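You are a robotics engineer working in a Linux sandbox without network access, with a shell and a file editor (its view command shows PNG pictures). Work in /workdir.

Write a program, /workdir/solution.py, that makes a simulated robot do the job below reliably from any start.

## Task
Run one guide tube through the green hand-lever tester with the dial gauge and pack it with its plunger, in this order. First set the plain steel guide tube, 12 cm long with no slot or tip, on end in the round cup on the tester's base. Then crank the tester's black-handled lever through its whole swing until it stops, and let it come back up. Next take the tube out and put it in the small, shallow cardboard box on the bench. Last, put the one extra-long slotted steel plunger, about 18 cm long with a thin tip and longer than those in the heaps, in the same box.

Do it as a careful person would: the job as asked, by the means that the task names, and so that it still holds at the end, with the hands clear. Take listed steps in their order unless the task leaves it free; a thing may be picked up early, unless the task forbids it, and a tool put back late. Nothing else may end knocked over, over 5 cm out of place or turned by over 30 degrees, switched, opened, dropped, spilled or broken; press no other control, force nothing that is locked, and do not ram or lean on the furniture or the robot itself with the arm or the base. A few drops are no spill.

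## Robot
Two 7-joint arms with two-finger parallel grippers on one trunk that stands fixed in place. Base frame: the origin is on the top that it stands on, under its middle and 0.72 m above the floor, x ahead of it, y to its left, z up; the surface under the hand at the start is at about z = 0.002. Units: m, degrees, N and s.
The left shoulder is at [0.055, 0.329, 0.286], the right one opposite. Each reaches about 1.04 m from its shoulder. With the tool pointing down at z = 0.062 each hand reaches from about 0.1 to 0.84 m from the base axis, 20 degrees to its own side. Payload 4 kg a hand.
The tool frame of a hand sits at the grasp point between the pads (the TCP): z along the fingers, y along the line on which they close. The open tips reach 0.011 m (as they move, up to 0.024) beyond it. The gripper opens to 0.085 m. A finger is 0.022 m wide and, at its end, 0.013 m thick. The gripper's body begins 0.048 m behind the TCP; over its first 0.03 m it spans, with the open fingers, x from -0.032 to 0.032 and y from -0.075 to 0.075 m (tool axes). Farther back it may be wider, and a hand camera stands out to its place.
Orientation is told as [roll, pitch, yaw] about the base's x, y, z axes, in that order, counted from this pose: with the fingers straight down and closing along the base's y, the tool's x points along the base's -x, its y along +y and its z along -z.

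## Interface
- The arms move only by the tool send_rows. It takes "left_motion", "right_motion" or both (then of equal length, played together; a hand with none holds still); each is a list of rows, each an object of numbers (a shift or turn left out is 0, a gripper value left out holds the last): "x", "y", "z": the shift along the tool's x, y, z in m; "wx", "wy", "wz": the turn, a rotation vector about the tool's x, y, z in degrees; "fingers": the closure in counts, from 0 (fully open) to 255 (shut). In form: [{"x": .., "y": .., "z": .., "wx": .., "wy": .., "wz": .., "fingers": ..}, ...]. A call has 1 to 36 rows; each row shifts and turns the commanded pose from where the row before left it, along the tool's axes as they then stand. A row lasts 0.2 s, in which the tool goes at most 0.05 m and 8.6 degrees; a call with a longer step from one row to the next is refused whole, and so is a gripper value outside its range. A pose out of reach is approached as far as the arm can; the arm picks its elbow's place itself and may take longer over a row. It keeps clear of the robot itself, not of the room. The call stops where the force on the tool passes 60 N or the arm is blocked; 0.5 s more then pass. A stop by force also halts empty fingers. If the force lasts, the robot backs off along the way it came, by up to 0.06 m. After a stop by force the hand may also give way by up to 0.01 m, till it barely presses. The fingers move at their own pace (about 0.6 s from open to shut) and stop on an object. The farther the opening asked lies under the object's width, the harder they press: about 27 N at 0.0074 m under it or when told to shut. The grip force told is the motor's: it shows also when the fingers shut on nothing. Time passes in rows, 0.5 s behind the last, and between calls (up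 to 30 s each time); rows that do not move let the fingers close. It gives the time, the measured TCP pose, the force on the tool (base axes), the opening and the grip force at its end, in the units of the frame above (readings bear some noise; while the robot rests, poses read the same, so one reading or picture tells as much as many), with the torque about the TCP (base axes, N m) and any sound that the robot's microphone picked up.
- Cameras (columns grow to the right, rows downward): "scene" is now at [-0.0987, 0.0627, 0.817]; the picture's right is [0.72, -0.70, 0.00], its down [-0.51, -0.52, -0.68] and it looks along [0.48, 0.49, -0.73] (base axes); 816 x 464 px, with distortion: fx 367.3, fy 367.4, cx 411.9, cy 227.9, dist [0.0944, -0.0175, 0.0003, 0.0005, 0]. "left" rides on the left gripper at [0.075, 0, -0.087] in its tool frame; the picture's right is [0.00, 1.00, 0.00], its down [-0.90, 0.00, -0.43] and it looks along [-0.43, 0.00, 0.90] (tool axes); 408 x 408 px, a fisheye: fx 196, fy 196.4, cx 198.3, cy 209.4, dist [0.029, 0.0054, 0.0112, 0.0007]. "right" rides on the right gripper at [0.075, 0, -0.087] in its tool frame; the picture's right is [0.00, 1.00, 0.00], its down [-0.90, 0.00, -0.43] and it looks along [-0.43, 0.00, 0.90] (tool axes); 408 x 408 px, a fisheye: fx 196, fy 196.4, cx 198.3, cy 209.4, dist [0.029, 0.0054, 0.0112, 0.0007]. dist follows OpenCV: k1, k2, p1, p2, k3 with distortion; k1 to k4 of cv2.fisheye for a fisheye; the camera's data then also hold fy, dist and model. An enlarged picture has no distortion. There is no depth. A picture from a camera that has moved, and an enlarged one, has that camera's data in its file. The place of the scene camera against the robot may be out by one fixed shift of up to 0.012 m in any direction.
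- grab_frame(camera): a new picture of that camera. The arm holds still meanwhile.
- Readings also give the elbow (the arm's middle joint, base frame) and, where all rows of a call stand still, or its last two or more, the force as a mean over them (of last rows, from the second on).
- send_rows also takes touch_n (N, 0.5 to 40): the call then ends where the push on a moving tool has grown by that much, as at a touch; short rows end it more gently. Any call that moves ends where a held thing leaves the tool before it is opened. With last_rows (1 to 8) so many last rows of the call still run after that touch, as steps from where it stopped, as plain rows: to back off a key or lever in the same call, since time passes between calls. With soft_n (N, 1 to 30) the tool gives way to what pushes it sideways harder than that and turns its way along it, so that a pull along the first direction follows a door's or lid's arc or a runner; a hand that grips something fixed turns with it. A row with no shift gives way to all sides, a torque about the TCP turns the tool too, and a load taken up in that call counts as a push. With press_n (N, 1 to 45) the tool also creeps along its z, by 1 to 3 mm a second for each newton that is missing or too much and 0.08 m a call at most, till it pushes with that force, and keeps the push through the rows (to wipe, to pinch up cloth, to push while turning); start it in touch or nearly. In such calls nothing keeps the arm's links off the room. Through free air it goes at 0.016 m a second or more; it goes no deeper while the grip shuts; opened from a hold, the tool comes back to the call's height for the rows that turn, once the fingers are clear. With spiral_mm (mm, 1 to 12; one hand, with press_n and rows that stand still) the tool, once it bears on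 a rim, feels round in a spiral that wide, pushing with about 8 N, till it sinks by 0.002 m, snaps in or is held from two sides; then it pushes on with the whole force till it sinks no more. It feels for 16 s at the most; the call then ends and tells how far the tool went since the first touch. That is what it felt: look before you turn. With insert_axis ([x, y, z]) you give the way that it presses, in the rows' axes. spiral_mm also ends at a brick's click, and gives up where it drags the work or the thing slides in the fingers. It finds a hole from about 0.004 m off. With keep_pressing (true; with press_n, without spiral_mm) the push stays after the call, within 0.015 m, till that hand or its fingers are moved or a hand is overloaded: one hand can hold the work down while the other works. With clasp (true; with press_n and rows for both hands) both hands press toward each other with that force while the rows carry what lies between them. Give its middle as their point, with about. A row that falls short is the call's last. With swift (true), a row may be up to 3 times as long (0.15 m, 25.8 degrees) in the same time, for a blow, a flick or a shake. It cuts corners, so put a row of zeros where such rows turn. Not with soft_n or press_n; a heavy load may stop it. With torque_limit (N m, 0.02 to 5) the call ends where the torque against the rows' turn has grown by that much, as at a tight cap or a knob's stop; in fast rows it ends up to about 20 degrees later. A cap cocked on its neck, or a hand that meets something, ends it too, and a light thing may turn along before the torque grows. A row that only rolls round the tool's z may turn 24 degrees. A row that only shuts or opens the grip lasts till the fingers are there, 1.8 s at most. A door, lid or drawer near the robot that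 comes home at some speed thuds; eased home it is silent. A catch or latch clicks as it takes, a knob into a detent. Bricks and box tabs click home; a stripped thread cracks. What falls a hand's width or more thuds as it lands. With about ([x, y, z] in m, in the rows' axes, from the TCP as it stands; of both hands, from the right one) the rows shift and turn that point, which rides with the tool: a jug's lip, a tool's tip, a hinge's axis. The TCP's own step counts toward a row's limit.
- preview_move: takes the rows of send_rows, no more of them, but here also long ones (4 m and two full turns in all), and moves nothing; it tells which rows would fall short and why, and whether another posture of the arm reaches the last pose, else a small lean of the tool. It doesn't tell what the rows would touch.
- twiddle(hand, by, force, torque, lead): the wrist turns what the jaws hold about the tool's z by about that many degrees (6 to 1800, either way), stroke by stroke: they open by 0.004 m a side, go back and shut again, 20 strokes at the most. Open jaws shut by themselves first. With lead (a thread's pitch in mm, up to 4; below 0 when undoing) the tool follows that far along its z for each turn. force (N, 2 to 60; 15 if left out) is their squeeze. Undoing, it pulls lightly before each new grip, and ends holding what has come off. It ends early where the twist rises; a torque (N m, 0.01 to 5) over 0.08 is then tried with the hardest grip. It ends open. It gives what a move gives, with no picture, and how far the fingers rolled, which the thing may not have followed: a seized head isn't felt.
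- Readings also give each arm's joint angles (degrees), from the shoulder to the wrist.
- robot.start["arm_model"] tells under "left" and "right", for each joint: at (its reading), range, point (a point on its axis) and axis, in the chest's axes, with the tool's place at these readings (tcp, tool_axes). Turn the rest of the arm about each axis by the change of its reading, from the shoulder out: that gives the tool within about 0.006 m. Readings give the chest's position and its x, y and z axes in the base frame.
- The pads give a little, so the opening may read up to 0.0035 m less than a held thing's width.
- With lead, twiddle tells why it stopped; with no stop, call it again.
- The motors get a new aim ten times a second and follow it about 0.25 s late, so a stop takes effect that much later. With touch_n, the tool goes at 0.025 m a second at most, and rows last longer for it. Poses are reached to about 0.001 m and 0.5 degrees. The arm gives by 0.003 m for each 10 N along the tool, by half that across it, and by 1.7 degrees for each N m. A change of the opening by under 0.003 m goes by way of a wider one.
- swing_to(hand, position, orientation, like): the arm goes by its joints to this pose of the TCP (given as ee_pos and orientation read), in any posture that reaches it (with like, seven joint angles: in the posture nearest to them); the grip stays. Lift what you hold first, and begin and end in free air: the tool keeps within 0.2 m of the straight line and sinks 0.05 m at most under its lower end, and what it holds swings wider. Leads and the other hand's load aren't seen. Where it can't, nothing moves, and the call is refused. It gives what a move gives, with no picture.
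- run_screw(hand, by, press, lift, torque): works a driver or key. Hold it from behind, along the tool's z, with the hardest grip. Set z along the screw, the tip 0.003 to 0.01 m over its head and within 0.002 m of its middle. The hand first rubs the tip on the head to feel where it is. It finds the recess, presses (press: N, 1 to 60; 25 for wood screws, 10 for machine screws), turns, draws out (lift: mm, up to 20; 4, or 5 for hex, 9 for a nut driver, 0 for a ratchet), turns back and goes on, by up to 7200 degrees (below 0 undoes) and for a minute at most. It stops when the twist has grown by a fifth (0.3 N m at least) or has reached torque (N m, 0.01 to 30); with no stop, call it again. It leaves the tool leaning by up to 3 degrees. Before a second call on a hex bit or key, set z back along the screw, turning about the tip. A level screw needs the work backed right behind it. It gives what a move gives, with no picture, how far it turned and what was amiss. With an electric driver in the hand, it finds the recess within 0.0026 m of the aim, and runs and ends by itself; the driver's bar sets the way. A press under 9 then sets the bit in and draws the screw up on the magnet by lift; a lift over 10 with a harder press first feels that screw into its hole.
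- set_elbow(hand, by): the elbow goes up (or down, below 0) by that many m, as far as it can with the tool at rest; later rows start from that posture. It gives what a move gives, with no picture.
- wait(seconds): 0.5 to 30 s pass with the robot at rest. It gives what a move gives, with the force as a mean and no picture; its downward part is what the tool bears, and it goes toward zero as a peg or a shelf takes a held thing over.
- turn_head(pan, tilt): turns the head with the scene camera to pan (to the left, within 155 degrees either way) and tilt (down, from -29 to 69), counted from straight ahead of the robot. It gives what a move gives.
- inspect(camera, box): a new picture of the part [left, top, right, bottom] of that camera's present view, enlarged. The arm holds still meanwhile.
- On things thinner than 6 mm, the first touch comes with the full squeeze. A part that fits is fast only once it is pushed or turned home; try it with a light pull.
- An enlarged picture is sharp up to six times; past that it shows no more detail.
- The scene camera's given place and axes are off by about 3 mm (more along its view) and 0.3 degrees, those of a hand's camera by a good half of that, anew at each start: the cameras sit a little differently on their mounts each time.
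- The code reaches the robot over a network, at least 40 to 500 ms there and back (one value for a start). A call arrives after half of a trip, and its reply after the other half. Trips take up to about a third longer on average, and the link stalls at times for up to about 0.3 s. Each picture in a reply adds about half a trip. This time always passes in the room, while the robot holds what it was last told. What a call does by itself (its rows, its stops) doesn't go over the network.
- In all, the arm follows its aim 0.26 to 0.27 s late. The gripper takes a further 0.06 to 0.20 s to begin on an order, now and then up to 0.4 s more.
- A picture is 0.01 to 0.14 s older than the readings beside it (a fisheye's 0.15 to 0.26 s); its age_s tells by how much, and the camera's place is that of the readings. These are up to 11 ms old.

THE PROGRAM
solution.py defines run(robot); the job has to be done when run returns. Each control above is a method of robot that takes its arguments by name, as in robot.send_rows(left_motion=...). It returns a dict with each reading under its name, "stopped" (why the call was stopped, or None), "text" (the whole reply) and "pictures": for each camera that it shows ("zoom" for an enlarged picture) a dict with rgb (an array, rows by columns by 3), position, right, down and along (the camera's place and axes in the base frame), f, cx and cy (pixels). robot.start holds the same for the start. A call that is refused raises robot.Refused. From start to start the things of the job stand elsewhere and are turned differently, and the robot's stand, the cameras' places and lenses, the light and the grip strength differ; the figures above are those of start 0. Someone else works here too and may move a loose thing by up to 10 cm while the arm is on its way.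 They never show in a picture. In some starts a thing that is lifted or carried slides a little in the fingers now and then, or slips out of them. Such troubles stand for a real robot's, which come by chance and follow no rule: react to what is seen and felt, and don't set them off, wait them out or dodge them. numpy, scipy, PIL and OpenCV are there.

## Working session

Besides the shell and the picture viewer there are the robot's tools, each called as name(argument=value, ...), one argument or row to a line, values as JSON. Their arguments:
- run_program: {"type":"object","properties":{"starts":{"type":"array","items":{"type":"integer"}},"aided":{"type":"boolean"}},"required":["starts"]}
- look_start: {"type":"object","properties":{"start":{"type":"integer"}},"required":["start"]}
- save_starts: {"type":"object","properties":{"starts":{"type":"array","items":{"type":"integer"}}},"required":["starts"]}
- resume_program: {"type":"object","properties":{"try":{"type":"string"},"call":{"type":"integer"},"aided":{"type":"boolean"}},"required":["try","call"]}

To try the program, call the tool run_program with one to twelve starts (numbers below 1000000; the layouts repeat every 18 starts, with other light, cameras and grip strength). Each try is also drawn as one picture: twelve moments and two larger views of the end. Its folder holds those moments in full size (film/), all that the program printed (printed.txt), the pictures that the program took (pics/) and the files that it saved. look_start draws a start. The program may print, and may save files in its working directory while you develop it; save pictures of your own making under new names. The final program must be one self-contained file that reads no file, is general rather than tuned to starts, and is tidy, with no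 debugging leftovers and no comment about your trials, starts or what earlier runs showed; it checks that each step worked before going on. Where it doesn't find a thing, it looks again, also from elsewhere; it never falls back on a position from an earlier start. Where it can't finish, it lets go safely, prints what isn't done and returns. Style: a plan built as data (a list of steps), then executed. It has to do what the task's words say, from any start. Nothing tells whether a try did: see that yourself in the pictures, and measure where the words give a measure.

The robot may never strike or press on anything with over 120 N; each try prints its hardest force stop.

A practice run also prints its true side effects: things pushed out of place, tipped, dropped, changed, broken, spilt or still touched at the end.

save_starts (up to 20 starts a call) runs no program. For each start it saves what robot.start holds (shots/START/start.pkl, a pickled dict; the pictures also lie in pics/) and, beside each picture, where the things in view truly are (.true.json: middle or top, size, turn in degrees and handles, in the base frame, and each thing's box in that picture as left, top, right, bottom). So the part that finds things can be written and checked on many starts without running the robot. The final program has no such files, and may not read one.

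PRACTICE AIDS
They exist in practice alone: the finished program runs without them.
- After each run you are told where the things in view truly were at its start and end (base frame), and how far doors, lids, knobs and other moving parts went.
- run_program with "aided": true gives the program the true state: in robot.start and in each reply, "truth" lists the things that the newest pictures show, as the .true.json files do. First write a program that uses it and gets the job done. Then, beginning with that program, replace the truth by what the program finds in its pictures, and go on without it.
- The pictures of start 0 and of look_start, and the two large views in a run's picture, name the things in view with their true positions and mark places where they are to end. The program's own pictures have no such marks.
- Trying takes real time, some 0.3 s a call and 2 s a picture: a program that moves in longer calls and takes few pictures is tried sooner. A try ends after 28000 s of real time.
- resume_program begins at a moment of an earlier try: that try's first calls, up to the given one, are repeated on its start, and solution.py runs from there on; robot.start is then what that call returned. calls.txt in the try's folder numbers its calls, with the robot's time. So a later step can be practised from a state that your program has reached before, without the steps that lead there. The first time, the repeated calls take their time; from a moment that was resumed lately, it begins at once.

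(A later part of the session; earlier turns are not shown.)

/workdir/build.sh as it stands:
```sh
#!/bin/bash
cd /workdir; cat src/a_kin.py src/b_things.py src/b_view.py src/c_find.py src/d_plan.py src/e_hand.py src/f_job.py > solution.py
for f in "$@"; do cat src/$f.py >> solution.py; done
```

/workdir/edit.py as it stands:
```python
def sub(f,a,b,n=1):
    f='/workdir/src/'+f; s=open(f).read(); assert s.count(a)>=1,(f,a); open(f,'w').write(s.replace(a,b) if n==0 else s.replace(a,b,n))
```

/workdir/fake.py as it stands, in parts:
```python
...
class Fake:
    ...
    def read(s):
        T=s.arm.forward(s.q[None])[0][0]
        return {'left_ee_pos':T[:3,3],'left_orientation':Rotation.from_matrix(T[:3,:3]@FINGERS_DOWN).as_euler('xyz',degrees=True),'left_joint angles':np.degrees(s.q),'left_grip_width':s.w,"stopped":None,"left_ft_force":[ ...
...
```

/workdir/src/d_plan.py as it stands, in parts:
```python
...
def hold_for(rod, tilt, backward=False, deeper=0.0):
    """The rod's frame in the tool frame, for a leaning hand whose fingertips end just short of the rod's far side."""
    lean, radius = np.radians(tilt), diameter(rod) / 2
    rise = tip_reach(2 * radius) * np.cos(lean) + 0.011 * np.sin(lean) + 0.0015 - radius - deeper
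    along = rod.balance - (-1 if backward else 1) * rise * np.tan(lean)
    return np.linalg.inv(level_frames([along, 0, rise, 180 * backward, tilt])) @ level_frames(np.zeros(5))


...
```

```bash
cd /workdir; cat src/f_job.py
```

```text
CAMERA, SIGHT = np.array([0.075, 0, -0.087]), np.array([-0.3, 0, 0.954])
VIAS = [(0, 0)] + [far * heading(angle)[:2] for far in (0.06, 0.12) for angle in range(0, 360, 60)]
HEIGHTS = (0.05, 0.08, 0.11, 0.14, 0.18)


class Job:
    """The skills that the plan is made of."""

    def __init__(self, robot):
        self.robot, self.hand = robot, Hand(robot)
        self.bench = Bench(self.hand.arm)
        self.middle = self.bench.chart.points.mean((0, 1))
        self.load = self.origin = None
        self.cup_bearing = self.cup_posture = self.empty_cup = None
        self.cranked = False
        self.hindrances = 0

    def travel(self, goal):
        if goal is None:
            raise Setback("the arm can't get there")
        for refusals in range(6):
            routes = self.bench.routes(self.hand.q, goal, self.hand.width)
            route = next(islice(routes, refusals, None), None)
            if route is None:
                break
            try:
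                for q in route:
                    self.hand.swing(q)
                return
            except self.robot.Refused:
                continue
        raise Setback("there is no clear way for the arm")

    def look_down(self, target, far):
        """A picture of the bench from about that far above the target."""
        tilts = np.repeat([17, 0, 35, 55], 12)
        poses = level_frames([(0, 0, 0, 30 * k, tilt) for k, tilt in enumerate(tilts)])
        poses[:, :3, 3] = target * [1, 1, 0] - poses[:, :3, :3] @ (CAMERA + far * SIGHT)
        sight = [(*(CAMERA + share * far * SIGHT), -0.02) for share in np.linspace(0, 0.6, 6)]
        room = self.bench.room(poses, np.vstack([hand_spheres(0.085), sight]))
        cost = strain(room, 0.04, 0.08) + np.abs(tilts - 17) / 30
        self.travel(self.bench.best_entry(poses[:, None], cost, self.hand.q)[2])
        self.hand.grip(0.085)
        view = self.hand.look()
        self.bench.note_bare(view)
        return view

    def seek(self, name, spot, near=None):
        """Looks for a thing where it was last seen, then from several other places."""
        looks = [] if near is None else [(near, 0.32, 0.2), (near, 0.45, 0.35)]
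        looks += [(self.middle + by, 0.45, 0.3) for by in ((0, 0, 0), (0.15, -0.1, 0), (-0.1, -0.15, 0), (0.15, 0.15, 0))]
        for target, far, reach in looks:
            try:
                place = spot(self.look_down(target, far), target, reach)
            except Setback:
                continue
            if place is not None:
                return place
        raise Setback(f"the {name} is nowhere to be seen")

    def spot_rod(self, rod, view, middle, reach, boxed=False):
        """The plunger's body is much like the tube, so it is found first and left aside when the tube is wanted."""
        rods = self.bench.rods
        if rod is PLUNGER:
            return spot_rod(view, rod, middle, reach, self.bench, boxed=boxed)
        plunger = spot_rod(view, PLUNGER, middle, reach + 0.04, self.bench, boxed=boxed)
        if plunger is not None:
            rods[PLUNGER] = plunger
        return spot_rod(view, rod, middle, reach, self.bench, [(PLUNGER, rods[PLUNGER])] if PLUNGER in rods else [], boxed)

    def find_rod(self, rod):
        near = self.bench.rods[rod][:3, 3] if rod in self.bench.rods else None
        self.bench.rods[rod] = self.seek(rod.name, partial(self.spot_rod, rod), near)

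    def find_box(self):
        self.bench.box = self.seek("box", spot_box, None if self.bench.box is None else self.bench.box[:3, 3])

    def survey(self):
        bench, view = self.bench, self.hand.first_view
        bench.note_bare(view)
        bench.tester = spot_tester(view, self.middle)
        if bench.tester is None:
            bench.tester = self.seek("tester", lambda view, target, reach: spot_tester(view, target))
        bench.strip = spot_strip(view, self.middle)
        bench.box = spot_box(view, self.middle, 0.45)
        tube = self.spot_rod(TUBE, view, self.middle, 0.35)
        if tube is not None:
            bench.rods[TUBE] = tube
        self.measure_cup()
        self.choose_cup_side()

    def look_at_cup(self):
        self.travel(self.cup_posture)
        self.hand.grip(0.085)
        return self.hand.look(corners_of(self.bench.tester, (-0.04, -0.04, 0.04), (0.04, 0.04, 0.17)))

    def measure_cup(self):
        bench = self.bench
        self.look_down(bench.tester[:3, 3], 0.28)
        view = self.hand.look(corners_of(bench.tester, (-0.03, -0.03, CUP_RIM), (0.03, 0.03, CUP_RIM)))
        tester, drops = fit(view, view.light, rim_outline, bench.tester, (0.006, 0.006, 0, 0, 0, 0), (12, 6, 3, 1.5))
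        if drops.mean() < 0.15:
            raise Setback("the cup's rim can't be made out")
        bench.tester = tester

    def choose_cup_side(self):
        """Chooses the side from which to work at the cup, and takes a picture of the empty cup from there."""
        bench, grip = self.bench, np.linalg.inv(hold_for(TUBE, 20))
        bearings = bearing_of(bench.tester) + np.arange(-105, 106, 10)
        spots = [cup_spot(bench.in_cup(bearing)) for bearing in bearings]
        paths = level_frames([resample([spot[0] + [0, 0, 0.06, 0, 0], *spot], 9) for spot in spots]) @ grip
        cost = strain(bench.room(paths, hand_spheres(0.06)).min(1), 0.005, 0.03)
        _, choice, self.cup_posture = bench.best_entry(paths, cost, HOME)
        self.empty_cup = self.look_at_cup()
        self.cup_bearing = bearings[choice]

    def cup_spots(self, rod):
        return [(cup_spot(self.bench.in_cup(self.cup_bearing + by)), abs(by) / 30) for by in (0, -10, 10)]

    def tube_in_cup(self):
        """Compares the cup with its picture when empty, and notes how the tube stands or leans in it."""
        bench, view = self.bench, self.look_at_cup()
        centred = level_frames(bench.in_cup(self.cup_bearing))
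        change = changes(view, self.empty_cup, centred[:3, 3])
        upright, _ = fit(view, change, rod_outline(TUBE), centred, (0.001, 0.004, 0, 0, 0, 0.5), (8, 4, 2))
        leaning = level_frames([bench.in_cup(bearing, 1) for bearing in range(0, 360, 5)])
        place = max([upright, *leaning], key=partial(likeness, view, change, TUBE_ABOVE_RIM))
        if prominence(view, change, TUBE_ABOVE_RIM, place) < 0.25:
            return False
        released = bench.rods.get(TUBE, place)
        if place is upright and gap(place, released)[0] < 0.01:
            place = shifted(place, (released - place)[:3, 3] * [1, 1, 0])
        bench.rods[TUBE] = place
        return True

    def tube_stands(self):
        return self.tube_in_cup() and abs(place_of(self.bench.rods[TUBE])[4] + 90) < 10

    def locate(self, rod):
        if not (rod is TUBE and self.tube_in_cup()):
            self.find_rod(rod)

    def grips(self, rod):
        """Ways to take a rod from where it is: (hold, spot)."""
        place = place_of(self.bench.rods[rod])
        if place[4] < -90 - CUP_LEAN / 2:
            return [(hold_for(rod, tilt, deeper=0.005), cup_spot(self.bench.in_cup(place[3] + side + by, lean)))
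                    for tilt, side, lean in ((55, 0, 1), (0, 180, -1)) for by in range(-45, 46, 15)]
        if upended(place):
            return [(hold_for(rod, tilt, deeper=0.005), cup_spot([*place[:3], self.cup_bearing + by, -90]))
                    for tilt in (20, 10) for by in (0, -10, 10)]
        if rod is TUBE:
            return [(hold_for(rod, tilt), lying_spot(place + [0, 0, 0, by, 0], 0.07)) for tilt in (20, 10, 30) for by in (0, 180)]
        return [(hold_for(rod, tilt, backward), lying_spot(place, 0.07)) for tilt in (0, 10, 20, 30, 40) for backward in (0, 1)]

    def opening_for(self, rod):
        """Where the hand couldn't get down around a lying rod, it tries again with the fingers closer to it."""
        if upended(place_of(self.bench.rods[rod])):
            return 0.06
        return diameter(rod) + (0.02, 0.01)[self.hindrances % 2]

    def choose_grip(self, rod, spots):
        """The grip from which the rod can be brought to one of the spots, and the posture to begin it in."""
        bench, paths, costs, grips = self.bench, [], [], []
        for hold, spot in self.grips(rod) if spots else []:
            grip, entry = np.linalg.inv(hold), resample([*spot, *spot[::-1]], 9)
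            room = bench.room(level_frames(entry) @ grip, hand_spheres(self.opening_for(rod)), {rod}).min()
            if room < 0.001:
                continue
            cost, _, ways = bench.carries(rod, hold, spot[0], spots, VIAS[:1], HEIGHTS[-1:])
            paths += [level_frames(np.vstack([entry, way])) @ grip for way in ways]
            askew = 1 - abs(level_frames(spot[-1])[:3, 0] @ bench.rods[rod][:3, 0])
            costs += list(cost + 2 * strain(room, 0.001, 0.012) + abs(hold[2, 0]) + 30 * askew)
            grips += [(hold, spot)] * len(ways)
        cost, choice, q = bench.best_entry(np.array(paths), np.array(costs), self.hand.q)
        return (*grips[choice], q) if np.isfinite(cost) else None

    def pick_up(self, rod, spots_for):
        """Takes the rod; tells whether the grip suits the wanted spots, or only serves to lay the rod down elsewhere."""
        hand, bench = self.hand, self.bench
        for _ in range(4):
            planned = bench.rods[rod]
            choice = direct = self.choose_grip(rod, spots_for(rod))
            choice = choice or self.choose_grip(rod, bench.free_spots(rod, place_of(planned)))
            if choice is None:
                self.hindrances += 1
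                raise Setback(f"the hand can't get at the {rod.name}")
            hold, spot, q = choice
            self.travel(q)
            if upended(spot[-1]):
                break
            hand.grip(0.06)
            seen = self.spot_rod(rod, hand.look(), planned[:3, 3], 0.13)
            if seen is None:
                self.find_rod(rod)
                continue
            bench.rods[rod] = seen
            place = place_of(seen)
            period = 360 / (3 - len(rod.parts))
            place[3] -= period * round((place[3] - spot[-1, 3]) / period)
            if np.abs((place - spot[-1]) / [0.012, 0.012, 0.012, 6, 6]).max() < 1:
                spot = lying_spot(place, spot[0, 2] - spot[-1, 2])
                break
        else:
            raise Setback(f"the {rod.name} doesn't stay where it is seen")
        poses = level_frames(spot) @ np.linalg.inv(hold)
        hand.grip(self.opening_for(rod))
        if hand.glide(poses[:2], 0.005, touch=4) or hand.glide(poses[2:], 0.003, touch=4):
            if gap(hand.pose, poses[2])[0] > 0.005:
                self.hindrances += 1
                raise Setback(f"the hand met something on its way to the {rod.name}")
        hand.grip(0)
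        if not hand.holds(rod):
            raise Setback(f"the fingers missed the {rod.name}")
        self.load = rod, hold
        if not upended(spot[-1]):
            self.origin = spot
        self.carry(spot[1::-1], 0.012)
        return direct is not None

    def carry(self, places, step=0.018, touch=None):
        rod, hold = self.load
        try:
            touched = self.hand.glide(level_frames(places) @ np.linalg.inv(hold), step, touch)
        finally:
            self.bench.rods[rod] = self.hand.pose @ hold
        if not self.hand.holds(rod):
            raise Setback(f"the {rod.name} slipped out of the fingers")
        return touched

    def bring_over(self, spots):
        """Carries the load to where the best of the spots begins; gives that spot and whether the way was a short one."""
        rod, hold = self.load
        start = place_of(self.hand.pose @ hold)
        if not spots:
            raise Setback(f"there is no room for the {rod.name}")
        cost, index, ways = self.bench.carries(rod, hold, start, spots, VIAS, HEIGHTS)
        for batch in np.array_split(np.argsort(cost), 1 + len(cost) // 130):
            paths = level_frames(ways[batch]) @ np.linalg.inv(hold)
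            total = cost[batch] + self.bench.follow(np.tile(self.hand.q, (len(batch), 1)), paths, least=2.5)[0]
            if np.isfinite(total.min()):
                best = batch[total.argmin()]
                spot = spots[index[best]][0]
                self.carry(ways[best, 1:24])
                far, angle = gap(*level_frames([start, spot[0]]))
                return spot, far < 0.015 and angle < 8
        raise Setback(f"there is no clear way for the {rod.name}")

    def lower(self, spot):
        """Lowers the load onto the spot until it touches; tells how far above its rest it then is."""
        rod, _ = self.load
        down = np.array([0, 0, 1, 0, 0])
        if not self.carry([spot[1], spot[2] + 0.012 * down], 0.005, touch=3):
            self.carry([spot[2] - 0.008 * down], 0.0012, touch=2.5)
        return self.bench.rods[rod][2, 3] - spot[2, 2]

    def let_go(self, spot):
        rod, hold = self.load
        self.load = None
        self.hand.grip(diameter(rod) + 0.008)
        if upended(spot[-1]):
            self.hand.grip(0.05)
        self.hand.glide(level_frames(spot[1::-1]) @ np.linalg.inv(hold), 0.012)

    def set_aside(self, or_back=False):
        """Lays the load on free wood near where it lay or, if allowed, back in that very place."""
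        spots = self.bench.free_spots(self.load[0], self.origin[-1]) + [(self.origin, 0.5)] * or_back
        spot, _ = self.bring_over(spots)
        self.lower(spot)
        self.let_go(spot)

    def fetch(self, rod, spots_for):
        """Gets the rod into the hand, first shifting it to an easier place if no grip leads to the spots."""
        for _ in range(3):
            if self.pick_up(rod, spots_for):
                return
            self.set_aside()
        raise Setback(f"no grip on the {rod.name} leads to its place")

    def stand_tube(self):
        self.locate(TUBE)
        self.fetch(TUBE, self.cup_spots)
        spot, _ = self.bring_over(self.cup_spots(TUBE))
        for aside, way in ((0, 0), (0.006, 0), (0.006, 180), (0.005, 90), (0.005, 270)):
            shifted_spot = spot + [*(aside * heading(spot[0, 3] + way)), 0, 0]
            self.carry(shifted_spot[1:2], 0.012)
            if self.lower(shifted_spot) < 0.014:
                self.let_go(shifted_spot)
                return
            self.carry(shifted_spot[1:2], 0.012)
        self.carry(spot[:1], 0.012)
        raise Setback("the tube doesn't go into the cup")

    def handle_is_up(self):
        rest = lever_frame(self.bench.tester, 0)
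        view = self.hand.look(corners_of(rest, (0.11, -0.03, -0.03), (0.24, 0.03, 0.03)))
        return prominence(view, -view.light, HANDLE, rest) > 0.2

    def crank(self):
        hand, bench = self.hand, self.bench
        grips = np.array([frame((HANDLE.balance, 0, 0), turn((1, 0, 0), roll) @ turn((0, 1, 0), tilt)) @ frame(0.003 * UP)
                          for roll in range(-120, 121, 15) for tilt in (0, -20)])
        arc = np.array([lever_frame(bench.tester, angle) for angle in np.linspace(0, LEVER_SWING + 4, 13)])
        paths = np.array([[arc[0] @ grip @ frame(-0.09 * UP), *(arc @ grip)] for grip in grips])
        cost = strain(bench.room(paths, hand_spheres(0.05), {HANDLE}).min(1), 0.01, 0.04)
        _, choice, q = bench.best_entry(paths, cost, hand.q, {HANDLE})
        self.travel(q)
        hand.grip(0.07)
        if not self.handle_is_up():
            raise Setback("the lever's handle isn't where it should be")
        if hand.glide(paths[choice, 1:2], 0.005, touch=5):
            raise Setback("the hand met something on its way to the lever")
        hand.grip(0)
        try:
            if not hand.holds(HANDLE):
                raise Setback("the fingers missed the lever's handle")
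            self.swing_lever(np.linalg.inv(arc[0]) @ hand.pose)
        finally:
            hand.grip(0.07)
            hand.glide([hand.pose @ frame(-0.09 * UP)])

    def swing_lever(self, grip):
        """Pulls the gripped lever down until its stop is felt, and leads it back up."""
        hand, tester = self.hand, self.bench.tester

        def lead(start, end, step):
            """Turns the lever and tells how hard it then pushes back."""
            angles = np.linspace(start, end, int(abs(end - start) / 2) + 2)
            hand.play([lever_frame(tester, angle) @ grip for angle in angles], step)
            return hand.force @ lever_frame(tester, end)[:3, 2]

        angle = LEVER_SWING - 3
        free = push = lead(0, angle, 0.012)
        while angle < LEVER_SWING + 8 and (angle < LEVER_SWING or push < free + 10):
            push = lead(angle, angle + 1.5, 0.001)
            angle += 1.5
        self.cranked = push >= free + 10 and hand.holds(HANDLE)
        lead(angle, 5, 0.012)
        lead(5, 0.5, 0.003)

    def lever_done(self):
        return self.cranked and self.handle_is_up()

    def diagonals_for(self, rod):
        """The tube is laid along a diagonal of the box that the plunger can be brought to."""
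        easy = [side for side in (1, -1) if rod is TUBE and PLUNGER in self.bench.rods
                and self.choose_grip(PLUNGER, self.bench.box_spots(PLUNGER, [side]))]
        return easy or (1, -1)

    def pack(self, rod):
        self.find_box()
        self.locate(rod)
        spots_for = partial(self.bench.box_spots, diagonals=self.diagonals_for(rod))
        self.fetch(rod, spots_for)
        for _ in range(6):
            spot, settled = self.bring_over(spots_for(rod))
            if settled:
                if self.lower(spot) < 0.02:
                    self.let_go(spot)
                    return
                self.carry(spot[:1], 0.012)
            box = spot_box(self.hand.look(), self.bench.box[:3, 3], 0.2, [self.bench.box])
            if box is None:
                raise Setback("the box isn't where it was")
            self.bench.box = box
        raise Setback(f"the {rod.name} doesn't go into the box")

    def packed(self, rod):
        self.find_box()
        place = self.spot_rod(rod, self.hand.look(), self.bench.box[:3, 3], 0.07, boxed=True)
        if place is None:
            return False
        self.bench.rods[rod] = place
        return beyond(self.bench.box, BOX, rod_ends(rod, place)).max() < 0.002

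    def recover(self):
        """Leaves the hand empty and clear of things."""
        hand = self.hand
        if self.load and hand.holds(self.load[0]):
            try:
                self.set_aside(or_back=True)
            except Setback:
                if hand.holds(self.load[0]):
                    hand.glide([shifted(hand.pose, -0.25 * UP)], 0.004, touch=3)
        self.load = None
        hand.grip(max(hand.width + 0.01, 0.03) if hand.width < 0.07 else 0.085)
        if self.bench.room(hand.pose, hand_spheres(hand.width), floor=0.03) < 0.03:
            hand.glide([hand.pose @ frame(-0.07 * UP)], 0.005, touch=8)


Step = namedtuple("Step", "words act check")
PLAN = [
    Step("find the tester and its cup", Job.survey, lambda job: job.empty_cup is not None),
    Step("set the guide tube on end in the cup", Job.stand_tube, Job.tube_stands),
    Step("crank the lever to its stop and let it come back up", Job.crank, Job.lever_done),
    Step("put the guide tube in the box", lambda job: job.pack(TUBE), lambda job: job.packed(TUBE)),
    Step("put the long plunger in the box", lambda job: job.pack(PLUNGER), lambda job: job.packed(PLUNGER)),
    Step("see that the guide tube is still in the box", lambda job: job.packed(TUBE) or job.pack(TUBE),
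         lambda job: job.packed(TUBE)),
]
ATTEMPTS = 5


def guarded(job, step, action):
    """The action's result and whether it ran to its end."""
    try:
        return action(job), True
    except (Setback, job.robot.Refused) as trouble:
        print(f"{step.words}: {trouble}")
        return None, False


def attempt(job, step):
    if not guarded(job, step, step.act)[1]:
        guarded(job, step, Job.recover)
    return guarded(job, step, step.check)[0]


def run(robot):
    job = Job(robot)
    for number, step in enumerate(PLAN):
        if not any(attempt(job, step) for _ in range(ATTEMPTS)):
            print("Not done: " + "; ".join(left.words for left in PLAN[number:]))
            return
        print("Done: " + step.words)
```

```bash
cd /workdir; cat src/z_dev.py src/z_fault.py; cat fake.py t15.py t16.py; cat sm.py slide.py inj.py lg.sh
```

```text
# ---------------------------------------------------------------- development logging
import sys, time
from PIL import Image
LOG = open("log.txt", "w")
def log(*a):
    print(*a, file=LOG); LOG.flush()
np.set_printoptions(precision=4, suppress=True, linewidth=220)
TRUE, PICS = {}, []
class Spy:
    def __init__(self, robot):
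        self.robot, self.start, self.Refused, self.n = robot, robot.start, robot.Refused, 0
        self.note("start", robot.start, {})
    def note(self, name, r, kw):
        std = ("stopped", "text", "truth", "pictures", "chest position", "chest axes", "head pan, tilt", "time_s", "arm_model")
        extra = {k: v for k, v in r.items() if k not in std and not k.startswith(("left_", "right_")) and "allow a turn" not in k and "stopped" not in k}
        if "left_ee_pos" in r:
            self.pose = frame(r["left_ee_pos"], tool_axes(*r["left_orientation"]))
            if name not in ("grab_frame", "inspect"):
                log("%3d %-9s t%.1f" % (self.n, name, r["time_s"]), r["left_ee_pos"], r["left_orientation"], "w", r["left_grip_width"], "F", r["left_ft_force"],
                    "q", np.round(r["left_joint angles"]).astype(int), (r["stopped"] or "")[:70], extra or "")
        if name in ("grab_frame", "inspect"):
            log("%3d %s" % (self.n, name), "pic", len(PICS)); PICS.append(dict(next(iter(r["pictures"].values()))))
        for t in r.get("truth", []):
            if t["name"] in ("guide tube", "long plunger", "pack box", "tester's cup"):
                c = t.get("centre", t.get("top")); key = (c, t["yaw"], t.get("tilt"))
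                if TRUE.get(t["name"]) != key:
                    log("        TRUE", t["name"], key, "in tool", carry_points(np.linalg.inv(self.pose), c))
                TRUE[t["name"]] = key
            if t["name"] == "tester lever" and abs(t["now"]) > 0.3:
                log("        TRUE lever", t["now"], [u["now"] for u in r["truth"] if u["name"] == "tester ram"])
    def __getattr__(self, name):
        def call(**kw):
            self.n += 1
            try:
                r = getattr(self.robot, name)(**kw)
            except self.Refused as e:
                log("REFUSED", name, e); raise
            self.note(name, r, kw)
            return r
        return call
def show(x):
    if isinstance(x, np.ndarray) and x.shape == (4, 4):
        return "[%.4f %.4f %.4f b%.1f p%.1f]" % (*x[:3, 3], bearing_of(x), np.degrees(np.arcsin(np.clip(x[2, 0], -1, 1))))
    if isinstance(x, (tuple, list)):
        return "(" + " ".join(show(v) for v in x) + ")"
    if isinstance(x, np.ndarray):
        return str(x.round(3).tolist()) if x.size < 20 else "~"
    return "%.3f" % x if isinstance(x, float) else str(x)
def traced(owner, name):
    f = owner[name] if isinstance(owner, dict) else getattr(owner, name)
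    def g(*a, **k):
        t = time.process_time(); r = f(*a, **k)
        log("      >", name, *[x.name for x in a if isinstance(x, Rod)], show(r), "%.1fs" % (time.process_time() - t))
        return r
    owner.__setitem__(name, g) if isinstance(owner, dict) else setattr(owner, name, g)
for name in ("search", "fit", "prominence"):
    traced(globals(), name)
for name in ("choose_grip", "bring_over", "lower", "handle_is_up", "packed", "spot_rod"):
    traced(Job, name)
_lower = Job.lower
import pickle
def lower(self, spot):
    rod, hold = self.load
    place = self.hand.pose @ hold
    log("      HOLD", rod.name, show(hold))
    if spot[-1, 4] > -80:
        return _lower(self, spot)
    views = [self.hand.look(corners_of(place, (rod.parts[0][0] - .012, -.01, 0), (rod.parts[-1][1] + .012, .01, 0)))]
    for x in sorted({x for part in rod.parts for x in part[:2]}):
        views.append(self.hand.look(carry_points(place, [(x - .014, 0, 0), (x + .014, 0, 0)])))
    pickle.dump(dict(rod=rod.name, hold=hold, pose=self.hand.pose, width=self.hand.width, wood=self.hand.first_view.wood, pics=PICS[-len(views):], true=TRUE.get(rod.name)), open("hold_%03d.pkl" % self.robot.n, "wb"))
    return _lower(self, spot)
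Job.lower = lower
_run, _print = run, print
def print(*a, **k):
    if "file" not in k: log("####", *a)
    _print(*a, **k)
def run(robot):
    _run(Spy(robot))

# ---------------------------------------------------------------- fault injection (development only)
LAYOUT = {(0.559, 0.35): 0, (0.654, 0.417): 1, (0.572, 0.452): 2, (0.611, 0.28): 3, (0.667, 0.327): 4, (0.654, 0.314): 5, (0.596, 0.339): 6, (0.652, 0.318): 7, (0.57, 0.429): 8, (0.683, 0.238): 9, (0.644, 0.303): 10, (0.629, 0.365): 11, (0.614, 0.38): 12, (0.625, 0.356): 13, (0.615, 0.446): 14, (0.663, 0.316): 15, (0.618, 0.265): 16, (0.634, 0.342): 17}

FAULTS = {0: [("slip", 1, 0.3)], 1: [("slip", 1, 0.8)], 2: [("slip", 2, 0.2)], 3: [("slip", 2, 0.55)], 4: [("slip", 3, 0.3)],
          5: [("slip", 3, 0.6)], 6: [("belief",)], 7: [("slip", 1, 0.99)], 8: [("tilt", 10)], 9: [("tilt", -10)],
          10: [("slip", 1, 0.55)], 11: [("slip", 3, 0.85)], 12: [("belief",)], 13: [("slip", 2, 0.85)], 14: [("slip", 3, 0.45)],
          15: [("slip", 2, 0.05)], 16: [("slip", 1, 0.1)], 17: [("slip", 3, 0.1)]}
_init, _carry, _find_rod, _fetch, _bring = Job.__init__, Job.carry, Job.find_rod, Job.fetch, Job.bring_over
def init(self, robot):
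    _init(self, robot)
    top = [t for t in robot.start["truth"] if t["name"] == "pack box"][0]["top"]
    self.faults = list(FAULTS[LAYOUT[tuple(top[:2])]]); self.count = 0; self.fooled = set()
    log("FAULTS", self.faults)
def carry(self, places, *a, **k):
    if len(places) > 20 and np.linalg.norm(places[0][:3] - places[-1][:3]) > 0.1:
        self.count += 1
        for f in self.faults:
            if f[0] == "slip" and f[1] == self.count:
                _carry(self, places[:max(1, int(f[2] * len(places) + .5))], *a, **k)
                log("#### INJECTED slip"); self.hand.grip(0.03); self.hand.grip(0)
                raise Setback("a move was stopped: the held thing left the tool")
    return _carry(self, places, *a, **k)
def find_rod(self, rod):
    _find_rod(self, rod)
    if ("belief",) in self.faults and rod not in self.fooled:
        self.fooled.add(rod); log("#### INJECTED move")
        self.bench.rods[rod] = shifted(self.bench.rods[rod], np.array([0.08, 0.05, 0]) if rod is PLUNGER else np.array([0.03, 0.09, 0])) @ frame((0, 0, 0), turn(UP, 25))
def fetch(self, rod, spots_for):
    _fetch(self, rod, spots_for)
    if ("belief",) in self.faults and spots_for != self.cup_spots and (rod, 1) not in self.fooled:
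        self.fooled.add((rod, 1)); log("#### INJECTED box move")
        by = frame(self.bench.box[:3, 3] + ([-0.07, 0.06, 0] if rod is TUBE else [0.02, 0.09, 0]), turn(UP, 20)) @ frame(-self.bench.box[:3, 3])
        self.bench.box = by @ self.bench.box
        if rod is PLUNGER: self.bench.rods[TUBE] = by @ self.bench.rods[TUBE]
    for f in self.faults:
        if f[0] == "tilt" and "tilt" not in self.fooled:
            self.fooled.add("tilt"); log("#### INJECTED tilt")
            self.load = rod, self.load[1] @ frame((0, 0, 0), turn((0, 1, 0), f[1]))
Job.__init__, Job.carry, Job.find_rod, Job.fetch = init, carry, find_rod, fetch
# offline stand-in: kinematics only, perception replaced by truth
from dev import *
class Fake:
    class Refused(Exception): pass
    def __init__(s,n):
        s.start=pickle.load(open('shots/%d/start.pkl'%n,'rb')); s.arm=Arm(s.start,'left'); s.q=np.radians(s.start['left_joint angles']); s.w=.085; s.thing=0; s.t=0; s.minm=99
    def read(s):
        T=s.arm.forward(s.q[None])[0][0]
        return {'left_ee_pos':T[:3,3],'left_orientation':Rotation.from_matrix(T[:3,:3]@FINGERS_DOWN).as_euler('xyz',degrees=True),'left_joint angles':np.degrees(s.q),'left_grip_width':s.w,"stopped":None,"left_ft_force":[0,0,0]}
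    def swing_to(s,like,**k):
        d=np.abs(np.radians(like)-s.q).max(); s.t+=np.degrees(d)/20+.5; s.q=np.radians(like); r=s.read()
        if s.verbose: print('   swing',np.round(like),r['left_ee_pos'].round(3),r['left_orientation'].round())
        return r
    def send_rows(s,left_motion,**k):
        T=s.arm.forward(s.q[None])[0][0]; P=[]
        for r in left_motion:
            if 'fingers' in r: s.w=max(s.thing if s.w>s.thing else 0,.085*(1-r['fingers']/255))
            T=T@frame([r.get(a,0) for a in 'xyz'],Rotation.from_rotvec([r.get('w'+a,0) for a in 'xyz'],degrees=True).as_matrix()); P.append(T)
        W,ok=s.arm.track(s.q[None],np.array(P)[None]); s.q=W[0,-1]; s.t+=.2*len(P)+.5; r=s.read(); m=s.arm.margin(W).min(); s.minm=min(s.minm,m)
        if s.verbose and len(P)>1: print('   rows',len(P),np.degrees(s.q).round(),r['left_ee_pos'].round(3),r['left_orientation'].round(),'margin %.0f'%m)
        return r
def setup(n,verbose=False):
    R=Fake(n); R.verbose=verbose; job=Job(R); T=truth_of(n); b=job.bench; cup=np.array(T["tester's cup"]['top'])*[1,1,0]
    b.tester=frame(cup); b.strip=frame(cup+[.123,-.2465,0],turn(UP,90)); b.box=frame(np.array(T['pack box']['top'])*[1,1,0],turn(UP,T['pack box']['yaw']))
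    b.rods={TUBE:level_frames([*T['guide tube']['centre'],0,0]),PLUNGER:level_frames([*T['long plunger']['centre'],90,0])}
    b.note_bare(job.hand.first_view)
    job.hand.look=lambda *a: job.hand.first_view
    job.spot_rod=lambda rod,*a,**k: b.rods[rod]
    job.handle_is_up=lambda: True
    job.tube_in_cup=lambda: (job.look_at_cup(),upended(place_of(b.rods[TUBE])))[1]
    globals().update(spot_box=lambda *a: b.box, fit=lambda v,f,o,g,*a:(g,np.ones(4)), changes=lambda *a:0, prominence=lambda *a:1)
    import dev; dev.spot_box=spot_box; dev.fit=fit; dev.changes=changes; dev.prominence=prominence
    cg=job.choose_grip
    def choose(rod,spots):
        R.thing=diameter(rod); t=time.time(); r=cg(rod,spots)
        print('  grip',rod.name,r and ('tilt %.0f back %d'%(np.degrees(np.arcsin(abs(r[0][2,0]))),r[0][0,0]<0),r[1][-1].round(3).tolist(),np.degrees(r[2]).round().tolist()),'%.1fs'%(time.time()-t))
        return r
    job.choose_grip=choose
    return R,job
if __name__=='__main__':
    for n in map(int,sys.argv[2:]):
        R,job=setup(n,sys.argv[1]=='v'); t0=time.time(); print('start',n)
        try:
            job.look_down(job.bench.tester[:3,3],.28); print("  look",(job.hand.pose@[*CAMERA,1])[:3]-job.bench.tester[:3,3]); job.choose_cup_side(); print('  cup bearing',job.cup_bearing,np.degrees(job.cup_posture).round())
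            job.stand_tube(); job.tube_stands(); R.thing=.024; job.crank(); job.pack(TUBE); job.packed(TUBE); job.pack(PLUNGER); job.packed(TUBE)
        except Setback as e: print('  SETBACK',e)
        print('  robot time %.0f cpu %.0f margin %.0f'%(R.t,time.time()-t0,R.minm),[place_of(np.linalg.inv(job.bench.box)@p).round(3).tolist() for p in job.bench.rods.values()])
from fake import *
import io,contextlib
for n in map(int,sys.argv[1:]):
    out=[]
    for az in range(-90,270,30):
        R,job=setup(n); buf=io.StringIO()
        with contextlib.redirect_stdout(buf):
            job.look_down(job.bench.tester[:3,3],.28); job.choose_cup_side(); job.origin=lying_spot(place_of(job.bench.rods[TUBE]),.07)
            job.bench.rods[TUBE]=level_frames(job.bench.in_cup(az,1))
            try: job.stand_tube(); r=''
            except Setback as e: r='FAIL'+str(e)[:20]
        g=re.findall(r"tilt (\d+) back \d', \[[^,]*, [^,]*, [^,]*, ([-\d.]+)",buf.getvalue())
        out.append('%d:%s%s'%(az,'+'.join('t%s(%+.0f)'%(t,wrapp(float(b)-az,180)) if k==0 else 'stage' for k,(t,b) in enumerate(g)),r))
    print(n,'cup bearing',job.cup_bearing,' '.join(out))
from fake import *
R,job=setup(int(sys.argv[1])); b=job.bench; job.look_down(b.tester[:3,3],.28); job.choose_cup_side(); rod=TUBE
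free=b.free_spots(TUBE,place_of(b.rods[TUBE])); print(len(free))
for lean,tilt in ((1,45),(1,55),(1,65),(-1,0),(-1,-10),(-1,-20)):
  row=[]
  for bearing in range(-120,31,15):
    hold=hold_for(rod,abs(tilt),deeper=.005) if tilt>=0 else hold_for(rod,tilt,deeper=.005-.022*np.sin(np.radians(-tilt))); spot=cup_spot(b.in_cup(bearing,lean)); b.rods[TUBE]=level_frames(spot[-1])
    grip,entry=np.linalg.inv(hold),resample([*spot,*spot[::-1]],9)
    room=b.room(level_frames(entry)@grip,hand_spheres(.06),{rod}).min()
    e=b.best_entry((level_frames(entry)@grip)[None],np.zeros(1),job.hand.q)[0]; o=[]
    for spots in (job.cup_spots(TUBE),free):
        cost,_,ways=b.carries(rod,hold,spot[0],spots,VIAS[:1],HEIGHTS[-1:])
        t=b.best_entry(np.array([level_frames(np.vstack([entry,w]))@grip for w in ways]),cost,job.hand.q)[0]
        o.append('Y' if np.isfinite(t) else 'k' if np.isfinite(cost).any() else '-')
    row.append('%d:%.0f%s%s'%(bearing,room*1e3,'e' if np.isfinite(e) else '_',''.join(o)))
  print(lean,tilt,' '.join(row))
import sys,glob,re,numpy as np
for f in sorted(glob.glob('runs/%s_start*/log.txt'%sys.argv[1]),key=lambda f:int(f.split('start')[1].split('/')[0])):
    L=open(f).read().split('\n'); T='\n'.join(L); out=f.split('/')[1][4:]
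    m=re.search(r"TRUE tester's cup \(\[([\d.]+), ([\d.]+)",T); e=re.search(r"inspect.*\n.*fit \(\[([\d.]+) ([\d.]+) .*?\] (\[.*\])\)",T)
    if m and e: out+=' cup %+.0f %+.0f (%.2f)'%((float(e[1])-float(m[1]))*1e3,(float(e[2])-float(m[2]))*1e3,np.mean(eval(e[3])))
    out+=' prom '+' '.join('%.2f'%float(x) for x in re.findall(r'prominence [a-z ]+ ([-\d.]+)',T))
    out+=' lower '+' '.join('%.0f'%(1e3*float(x)) for x in re.findall(r'> lower ([-\d.]+)',T)[:8])
    out+=' lever '+' '.join(x for x in re.findall(r'TRUE lever ([\d.]+)',T) if float(x)>78)
    out+=' thud %d'%T.count('thud')
    print(out)
# slides of the held rod, per carry
import sys,glob,re,numpy as np
for f in sorted(glob.glob('runs/%s_start*/log.txt'%sys.argv[1]),key=lambda f:int(f.split('start')[1].split('/')[0])):
    out=[]; w=.085; cur=None; last={}; n=0
    for l in open(f):
        m=re.match(r'\s*(\d+) \w+ .* w ([\d.]+) F',l)
        if m:
            n=int(m[1]); w=float(m[2])
            if cur and not (.011<w<.022):
                P=np.array(cur[1]); d=(P-P[0])*1e3; k=np.abs(d).max(1).argmax()
                out.append('%s@%d d%s tilt%s'%(cur[0][-4:],cur[3],d[k].round().astype(int).tolist(),cur[2][-3:])); cur=None
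        m=re.match(r"\s+TRUE ([a-z' ]+) (\(.*\)) in tool \[(.*)\]",l)
        if m:
            key=eval(m[2]); p=np.array(m[3].split(),float)
            if m[1] in last and np.linalg.norm(np.array(key[0])-last[m[1]])>.015 and not (.011<w<.0285): out.append('MOVED %s@%d %s->%s'%(m[1],n,last[m[1]].tolist(),key[0]))
            last[m[1]]=np.array(key[0])
            if (m[1]=='guide tube' and .011<w<.0165 or m[1]=='long plunger' and .0165<w<.022) and np.linalg.norm(p)<.09:
                if not cur: cur=(m[1],[],[],n)
                cur[1].append(p); cur[2].append(key[2])
        if l.startswith('####') and 'Done' not in l: out.append(l.strip()[:150])
    print(f.split('/')[1][4:],' | '.join(out))
import sys,glob,re
for f in sorted(glob.glob('runs/%s/log.txt'%sys.argv[1]),key=lambda f:int(f.split('start')[1].split('/')[0])):
    L=open(f).read().split('\n'); k=[i for i,l in enumerate(L) if 'INJECTED' in l]
    if not k: continue
    T=lambda ls:[re.sub(r' in tool.*','',l).replace('TRUE ','').strip() for l in ls if 'TRUE guide' in l or 'TRUE long' in l]
    n=[l.split()[0] for l in L[:k[0]] if re.match(r'\s*\d+ \w',l)][-1]
    print(f.split('/')[1][4:],'call',n,L[k[0]][14:],T(L[:k[0]])[-1:],'->',T(L[k[0]:k[0]+22])[-2:])
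#!/bin/bash
# lg.sh run from to
awk -v a=$2 -v b=$3 '/^ *[0-9]+ [a-z]/{n=$1} n>=a&&n<=b' runs/$1/log.txt | sed 's/send_rows/rows/; s/  */ /g; s/ F \[[^]]*\]//; s/stopped in row/STOP/' | cut -c1-${4:-170}
```

```bash
cd /workdir; cat > /tmp/e1.py <<'EOF'
import sys; sys.path.insert(0,'/workdir')
from edit import sub
sub('d_plan.py','0.011 * np.sin(lean) + 0.0015','0.011 * abs(np.sin(lean)) + 0.0015')
sub('f_job.py','''for tilt, side, lean in ((55, 0, 1), (0, 180, -1)) for by in range(-45, 46, 15)]''','''for side, lean, tilts in ((0, 1, (45, 60)), (180, -1, (-10, -20)))
                    for tilt, by in product(tilts, range(-60, 61, 15))]''')
EOF
python3 /tmp/e1.py; cat dev.py edit.py; ./build.sh; time python3 t15.py 0 8 9
```

```text
import glob,json,pickle,time,sys,os
from PIL import Image
from cam import montage
SRC=[f for f in sorted(glob.glob('/workdir/src/[a-y]_*.py')) if 'dev' not in f]
for f in SRC: exec(compile(open(f).read(),f,'exec'))
np.set_printoptions(precision=4,suppress=True,linewidth=200)
CAMERA=np.array([0.075,0,-0.087])
def pic(f):
    f=f.replace('.png',''); p=json.load(open(f+'.json')); p['rgb']=np.array(Image.open(f+'.png').convert('RGB')); return p
def tool_of(p):
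    M=np.array([p['right'],p['down'],p['along']]).T
    A=np.array([[0,1,0],unit([-.9,0,-.43]),unit([-.43,0,.9])]).T
    R=Rotation.from_matrix(M@A.T).as_matrix(); return frame(np.array(p['position'])-R@CAMERA,R)
def view_of(f,opening=0.085,wood=None,tool=None):
    p=pic(f); v=View(p,tool_of(p) if tool is None else tool,opening,wood); v.rgb=p['rgb']; return v
def truth_of(s): return {t['name']:t for t in json.load(open('/workdir/shots/%d/pics/000_left.true.json'%s))['things']}
def g8(x): return np.dstack([(np.clip(x,0,1)*255).astype(np.uint8)]*3) if x.ndim==2 else (np.clip(x,0,1)*255).astype(np.uint8)
def overlay(v,T,outline,scale=2,col=(255,0,0),im=None):
    if im is None: im=cv2.resize(v.rgb,None,fx=scale,fy=scale,interpolation=cv2.INTER_CUBIC)
    pts,_=outline(carry_points(np.linalg.inv(T),v.eye))
    for u in v.project(carry_points(T,pts.reshape(-1,3))): cv2.circle(im,tuple(np.round((u+.5)*scale-.5).astype(int).tolist()),1,col,-1)
    return im
def yaw(T): return np.degrees(np.arctan2(T[1,0],T[0,0]))
def wrapp(a,p): return (a+p/2)%p-p/2
import re
def records(run):
    """one record per picture of a logged run"""
    files=[f for f in sorted(glob.glob(run+'/pics/*.png')) if '/000_' not in f]; true={}; out=[]; w=.085; last=''
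    wood=view_of(run+'/pics/000_left').wood
    for l in open(run+'/log.txt'):
        m=re.match(r"\s+TRUE ([a-z' ]+) (\(.*\)) in tool",l)
        if m: true[m[1]]=eval(m[2])
        m=re.search(r' w ([\d.]+) F',l)
        if m: w=float(m[1])
        m=re.match(r'\s*(\d+) (grab_frame|inspect) pic (\d+)',l)
        if m: out.append(dict(run=run,call=int(m[1]),kind=m[2],file=files[int(m[3])],w=w,true=dict(true),last=last,wood=wood,after=[]))
        if l.strip().startswith('>'):
            last=l.split()[1]
            if out: out[-1]['after'].append(l.strip())
    return out
def view_r(r): return view_of(r['file'],r['w'],r['wood'])
def box_of(r): c,y,_=r['true']['pack box']; return frame(np.array(c)*[1,1,0],turn(UP,y))
def sub(f,a,b,n=1):
    f='/workdir/src/'+f; s=open(f).read(); assert s.count(a)>=1,(f,a); open(f,'w').write(s.replace(a,b) if n==0 else s.replace(a,b,n))
0 cup bearing -35.0 -90:t45(+0) -60:t45(-30) -30:t45(+0) 0:t45(-30) 30:t45(-60) 60:t20(+45)+stage 90:t20(+15)+stage 120:t10(+0)+stage 150:t10(-15)+stage 180:t10(-60)+stage 210:t45(+60) 240:t45(+30)
8 cup bearing -35.0 -90:t45(+0) -60:t45(-30) -30:t45(-45) 0:t60(-15)+stage 30:t60(-45)+stage 60:t20(+45)+stage 90:t20(+15)+stage 120:t10(+0)+stage 150:t10(-30)+stage 180:t20(-15)+stage 210:t45(+60) 240:t45(+30)
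9 cup bearing -45.0 -90:t45(+0) -60:t45(-30) -30:t45(+0) 0:t45(-30) 30:t45(-60) 60:FAILthe hand can't get a 90:FAILthe hand can't get a 120:FAILthe hand can't get a 150:FAILthe hand can't get a 180:FAILthe hand can't get a 210:t45(+45) 240:t45(+15)
real	3m49.365s
user	3m29.084s
sys	0m20.340s
```

```bash
cd /workdir; (python3 fake.py q 0 1 2 3 4 5 6 7 8 > /tmp/f1.txt 2>&1 &) ; python3 fake.py q 9 10 11 12 13 14 15 16 17 > /tmp/f2.txt 2>&1; sleep 15; cat /tmp/f1.txt /tmp/f2.txt | grep -E "start|SETBACK|robot time|cup bearing|Error|Trace" | cut -c1-150 | paste - - - | sed 's/  */ /g' | cut -c1-230
```

```text
start 0	 cup bearing -35.0 [12. 42. 22. 86. 19. 93. 39.]	 robot time 222 cpu 14 margin 20 [[-0.032, -0.013, 0.003, -33.0, -0.0], [-0.001, 0.001, 0.006, -152.0, -0.0]]
start 1	 cup bearing -45.0 [-7. 42. 0. 81. 37. 92. 41.]	 robot time 226 cpu 13 margin 20 [[-0.032, -0.013, 0.003, -33.0, 0.0], [-0.001, -0.001, 0.006, 152.0, -0.0]]
start 2	 cup bearing -35.0 [ 0. 43. 21. 83. 24. 89. 47.]	 robot time 250 cpu 20 margin 12 [[0.032, -0.013, 0.003, -147.0, -0.0], [0.001, 0.001, 0.006, -28.0, 0.0]]
start 3	 cup bearing -35.0 [ 6. 42. 22. 85. 22. 90. 43.]	 robot time 221 cpu 21 margin 21 [[-0.032, 0.013, 0.003, 33.0, 0.0], [0.001, -0.001, 0.006, 28.0, 0.0]]
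start 4	 cup bearing -45.0 [16. 43. 21. 83. 21. 92. 43.]	 robot time 219 cpu 20 margin 23 [[-0.032, 0.013, 0.003, 33.0, -0.0], [-0.001, -0.001, 0.006, 152.0, 0.0]]
start 5	 cup bearing -45.0 [11. 43. 21. 83. 24. 89. 47.]	 robot time 218 cpu 16 margin 18 [[-0.032, 0.013, 0.003, 33.0, 0.0], [0.001, -0.001, 0.006, 28.0, -0.0]]
start 6	 cup bearing -35.0 [ 6. 42. 22. 85. 22. 91. 43.]	 robot time 223 cpu 16 margin 21 [[0.032, -0.013, 0.003, -147.0, 0.0], [0.001, 0.001, 0.006, -28.0, 0.0]]
start 7	 cup bearing -45.0 [16. 43. 21. 83. 21. 92. 43.]	 robot time 223 cpu 16 margin 16 [[-0.032, 0.013, 0.003, 33.0, 0.0], [-0.001, -0.001, 0.006, 152.0, 0.0]]
start 8	 cup bearing -35.0 [ 6. 42. 22. 85. 22. 91. 43.]	 robot time 254 cpu 25 margin 21 [[-0.032, 0.013, 0.003, 33.0, -0.0], [-0.001, -0.001, 0.006, 152.0, 0.0]]
start 9	 cup bearing -45.0 [16. 43. 21. 83. 21. 92. 43.]	 robot time 211 cpu 18 margin 23 [[-0.032, 0.013, 0.003, 33.0, 0.0], [-0.001, -0.001, 0.006, 152.0, -0.0]]
start 10	 cup bearing -45.0 [16. 43. 21. 83. 21. 92. 43.]	 robot time 208 cpu 16 margin 16 [[-0.032, 0.013, 0.003, 33.0, -0.0], [0.001, -0.001, 0.006, 28.0, -0.0]]
start 11	 cup bearing -35.0 [ 6. 42. 22. 85. 22. 91. 43.]	 robot time 220 cpu 13 margin 21 [[-0.032, 0.013, 0.003, 33.0, 0.0], [0.001, -0.001, 0.006, 28.0, 0.0]]
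start 12	 cup bearing -35.0 [ 6. 42. 22. 85. 22. 91. 43.]	 robot time 221 cpu 17 margin 21 [[0.032, -0.013, 0.003, -147.0, -0.0], [0.001, 0.001, 0.006, -28.0, -0.0]]
start 13	 cup bearing -45.0 [11. 43. 21. 83. 24. 89. 47.]	 robot time 219 cpu 15 margin 18 [[-0.032, 0.013, 0.003, 33.0, 0.0], [-0.001, 0.001, 0.006, -152.0, -0.0]]
start 14	 cup bearing -35.0 [ 0. 43. 21. 83. 24. 89. 47.]	 robot time 216 cpu 16 margin 9 [[0.032, -0.013, 0.003, -147.0, 0.0], [0.001, 0.001, 0.006, -28.0, 0.0]]
start 15	 cup bearing -45.0 [11. 43. 21. 83. 24. 89. 47.]	 robot time 218 cpu 19 margin 25 [[0.032, -0.013, 0.003, -147.0, 0.0], [0.001, 0.001, 0.006, -28.0, -0.0]]
start 16	 cup bearing -35.0 [ 6. 42. 22. 85. 22. 90. 43.]	 robot time 229 cpu 22 margin 21 [[0.032, -0.013, 0.003, -147.0, -0.0], [-0.001, 0.001, 0.006, -152.0, 0.0]]
start 17	 cup bearing -35.0 [ 6. 42. 22. 85. 22. 90. 43.]	 robot time 225 cpu 15 margin 21 [[0.032, 0.013, 0.003, 147.0, 0.0], [0.001, 0.001, 0.006, -28.0, 0.0]]
```

```bash
cd /workdir; ./build.sh z_dev z_fault; python3 -c "import ast;ast.parse(open('solution.py').read())"
```

```text
(no output)
```

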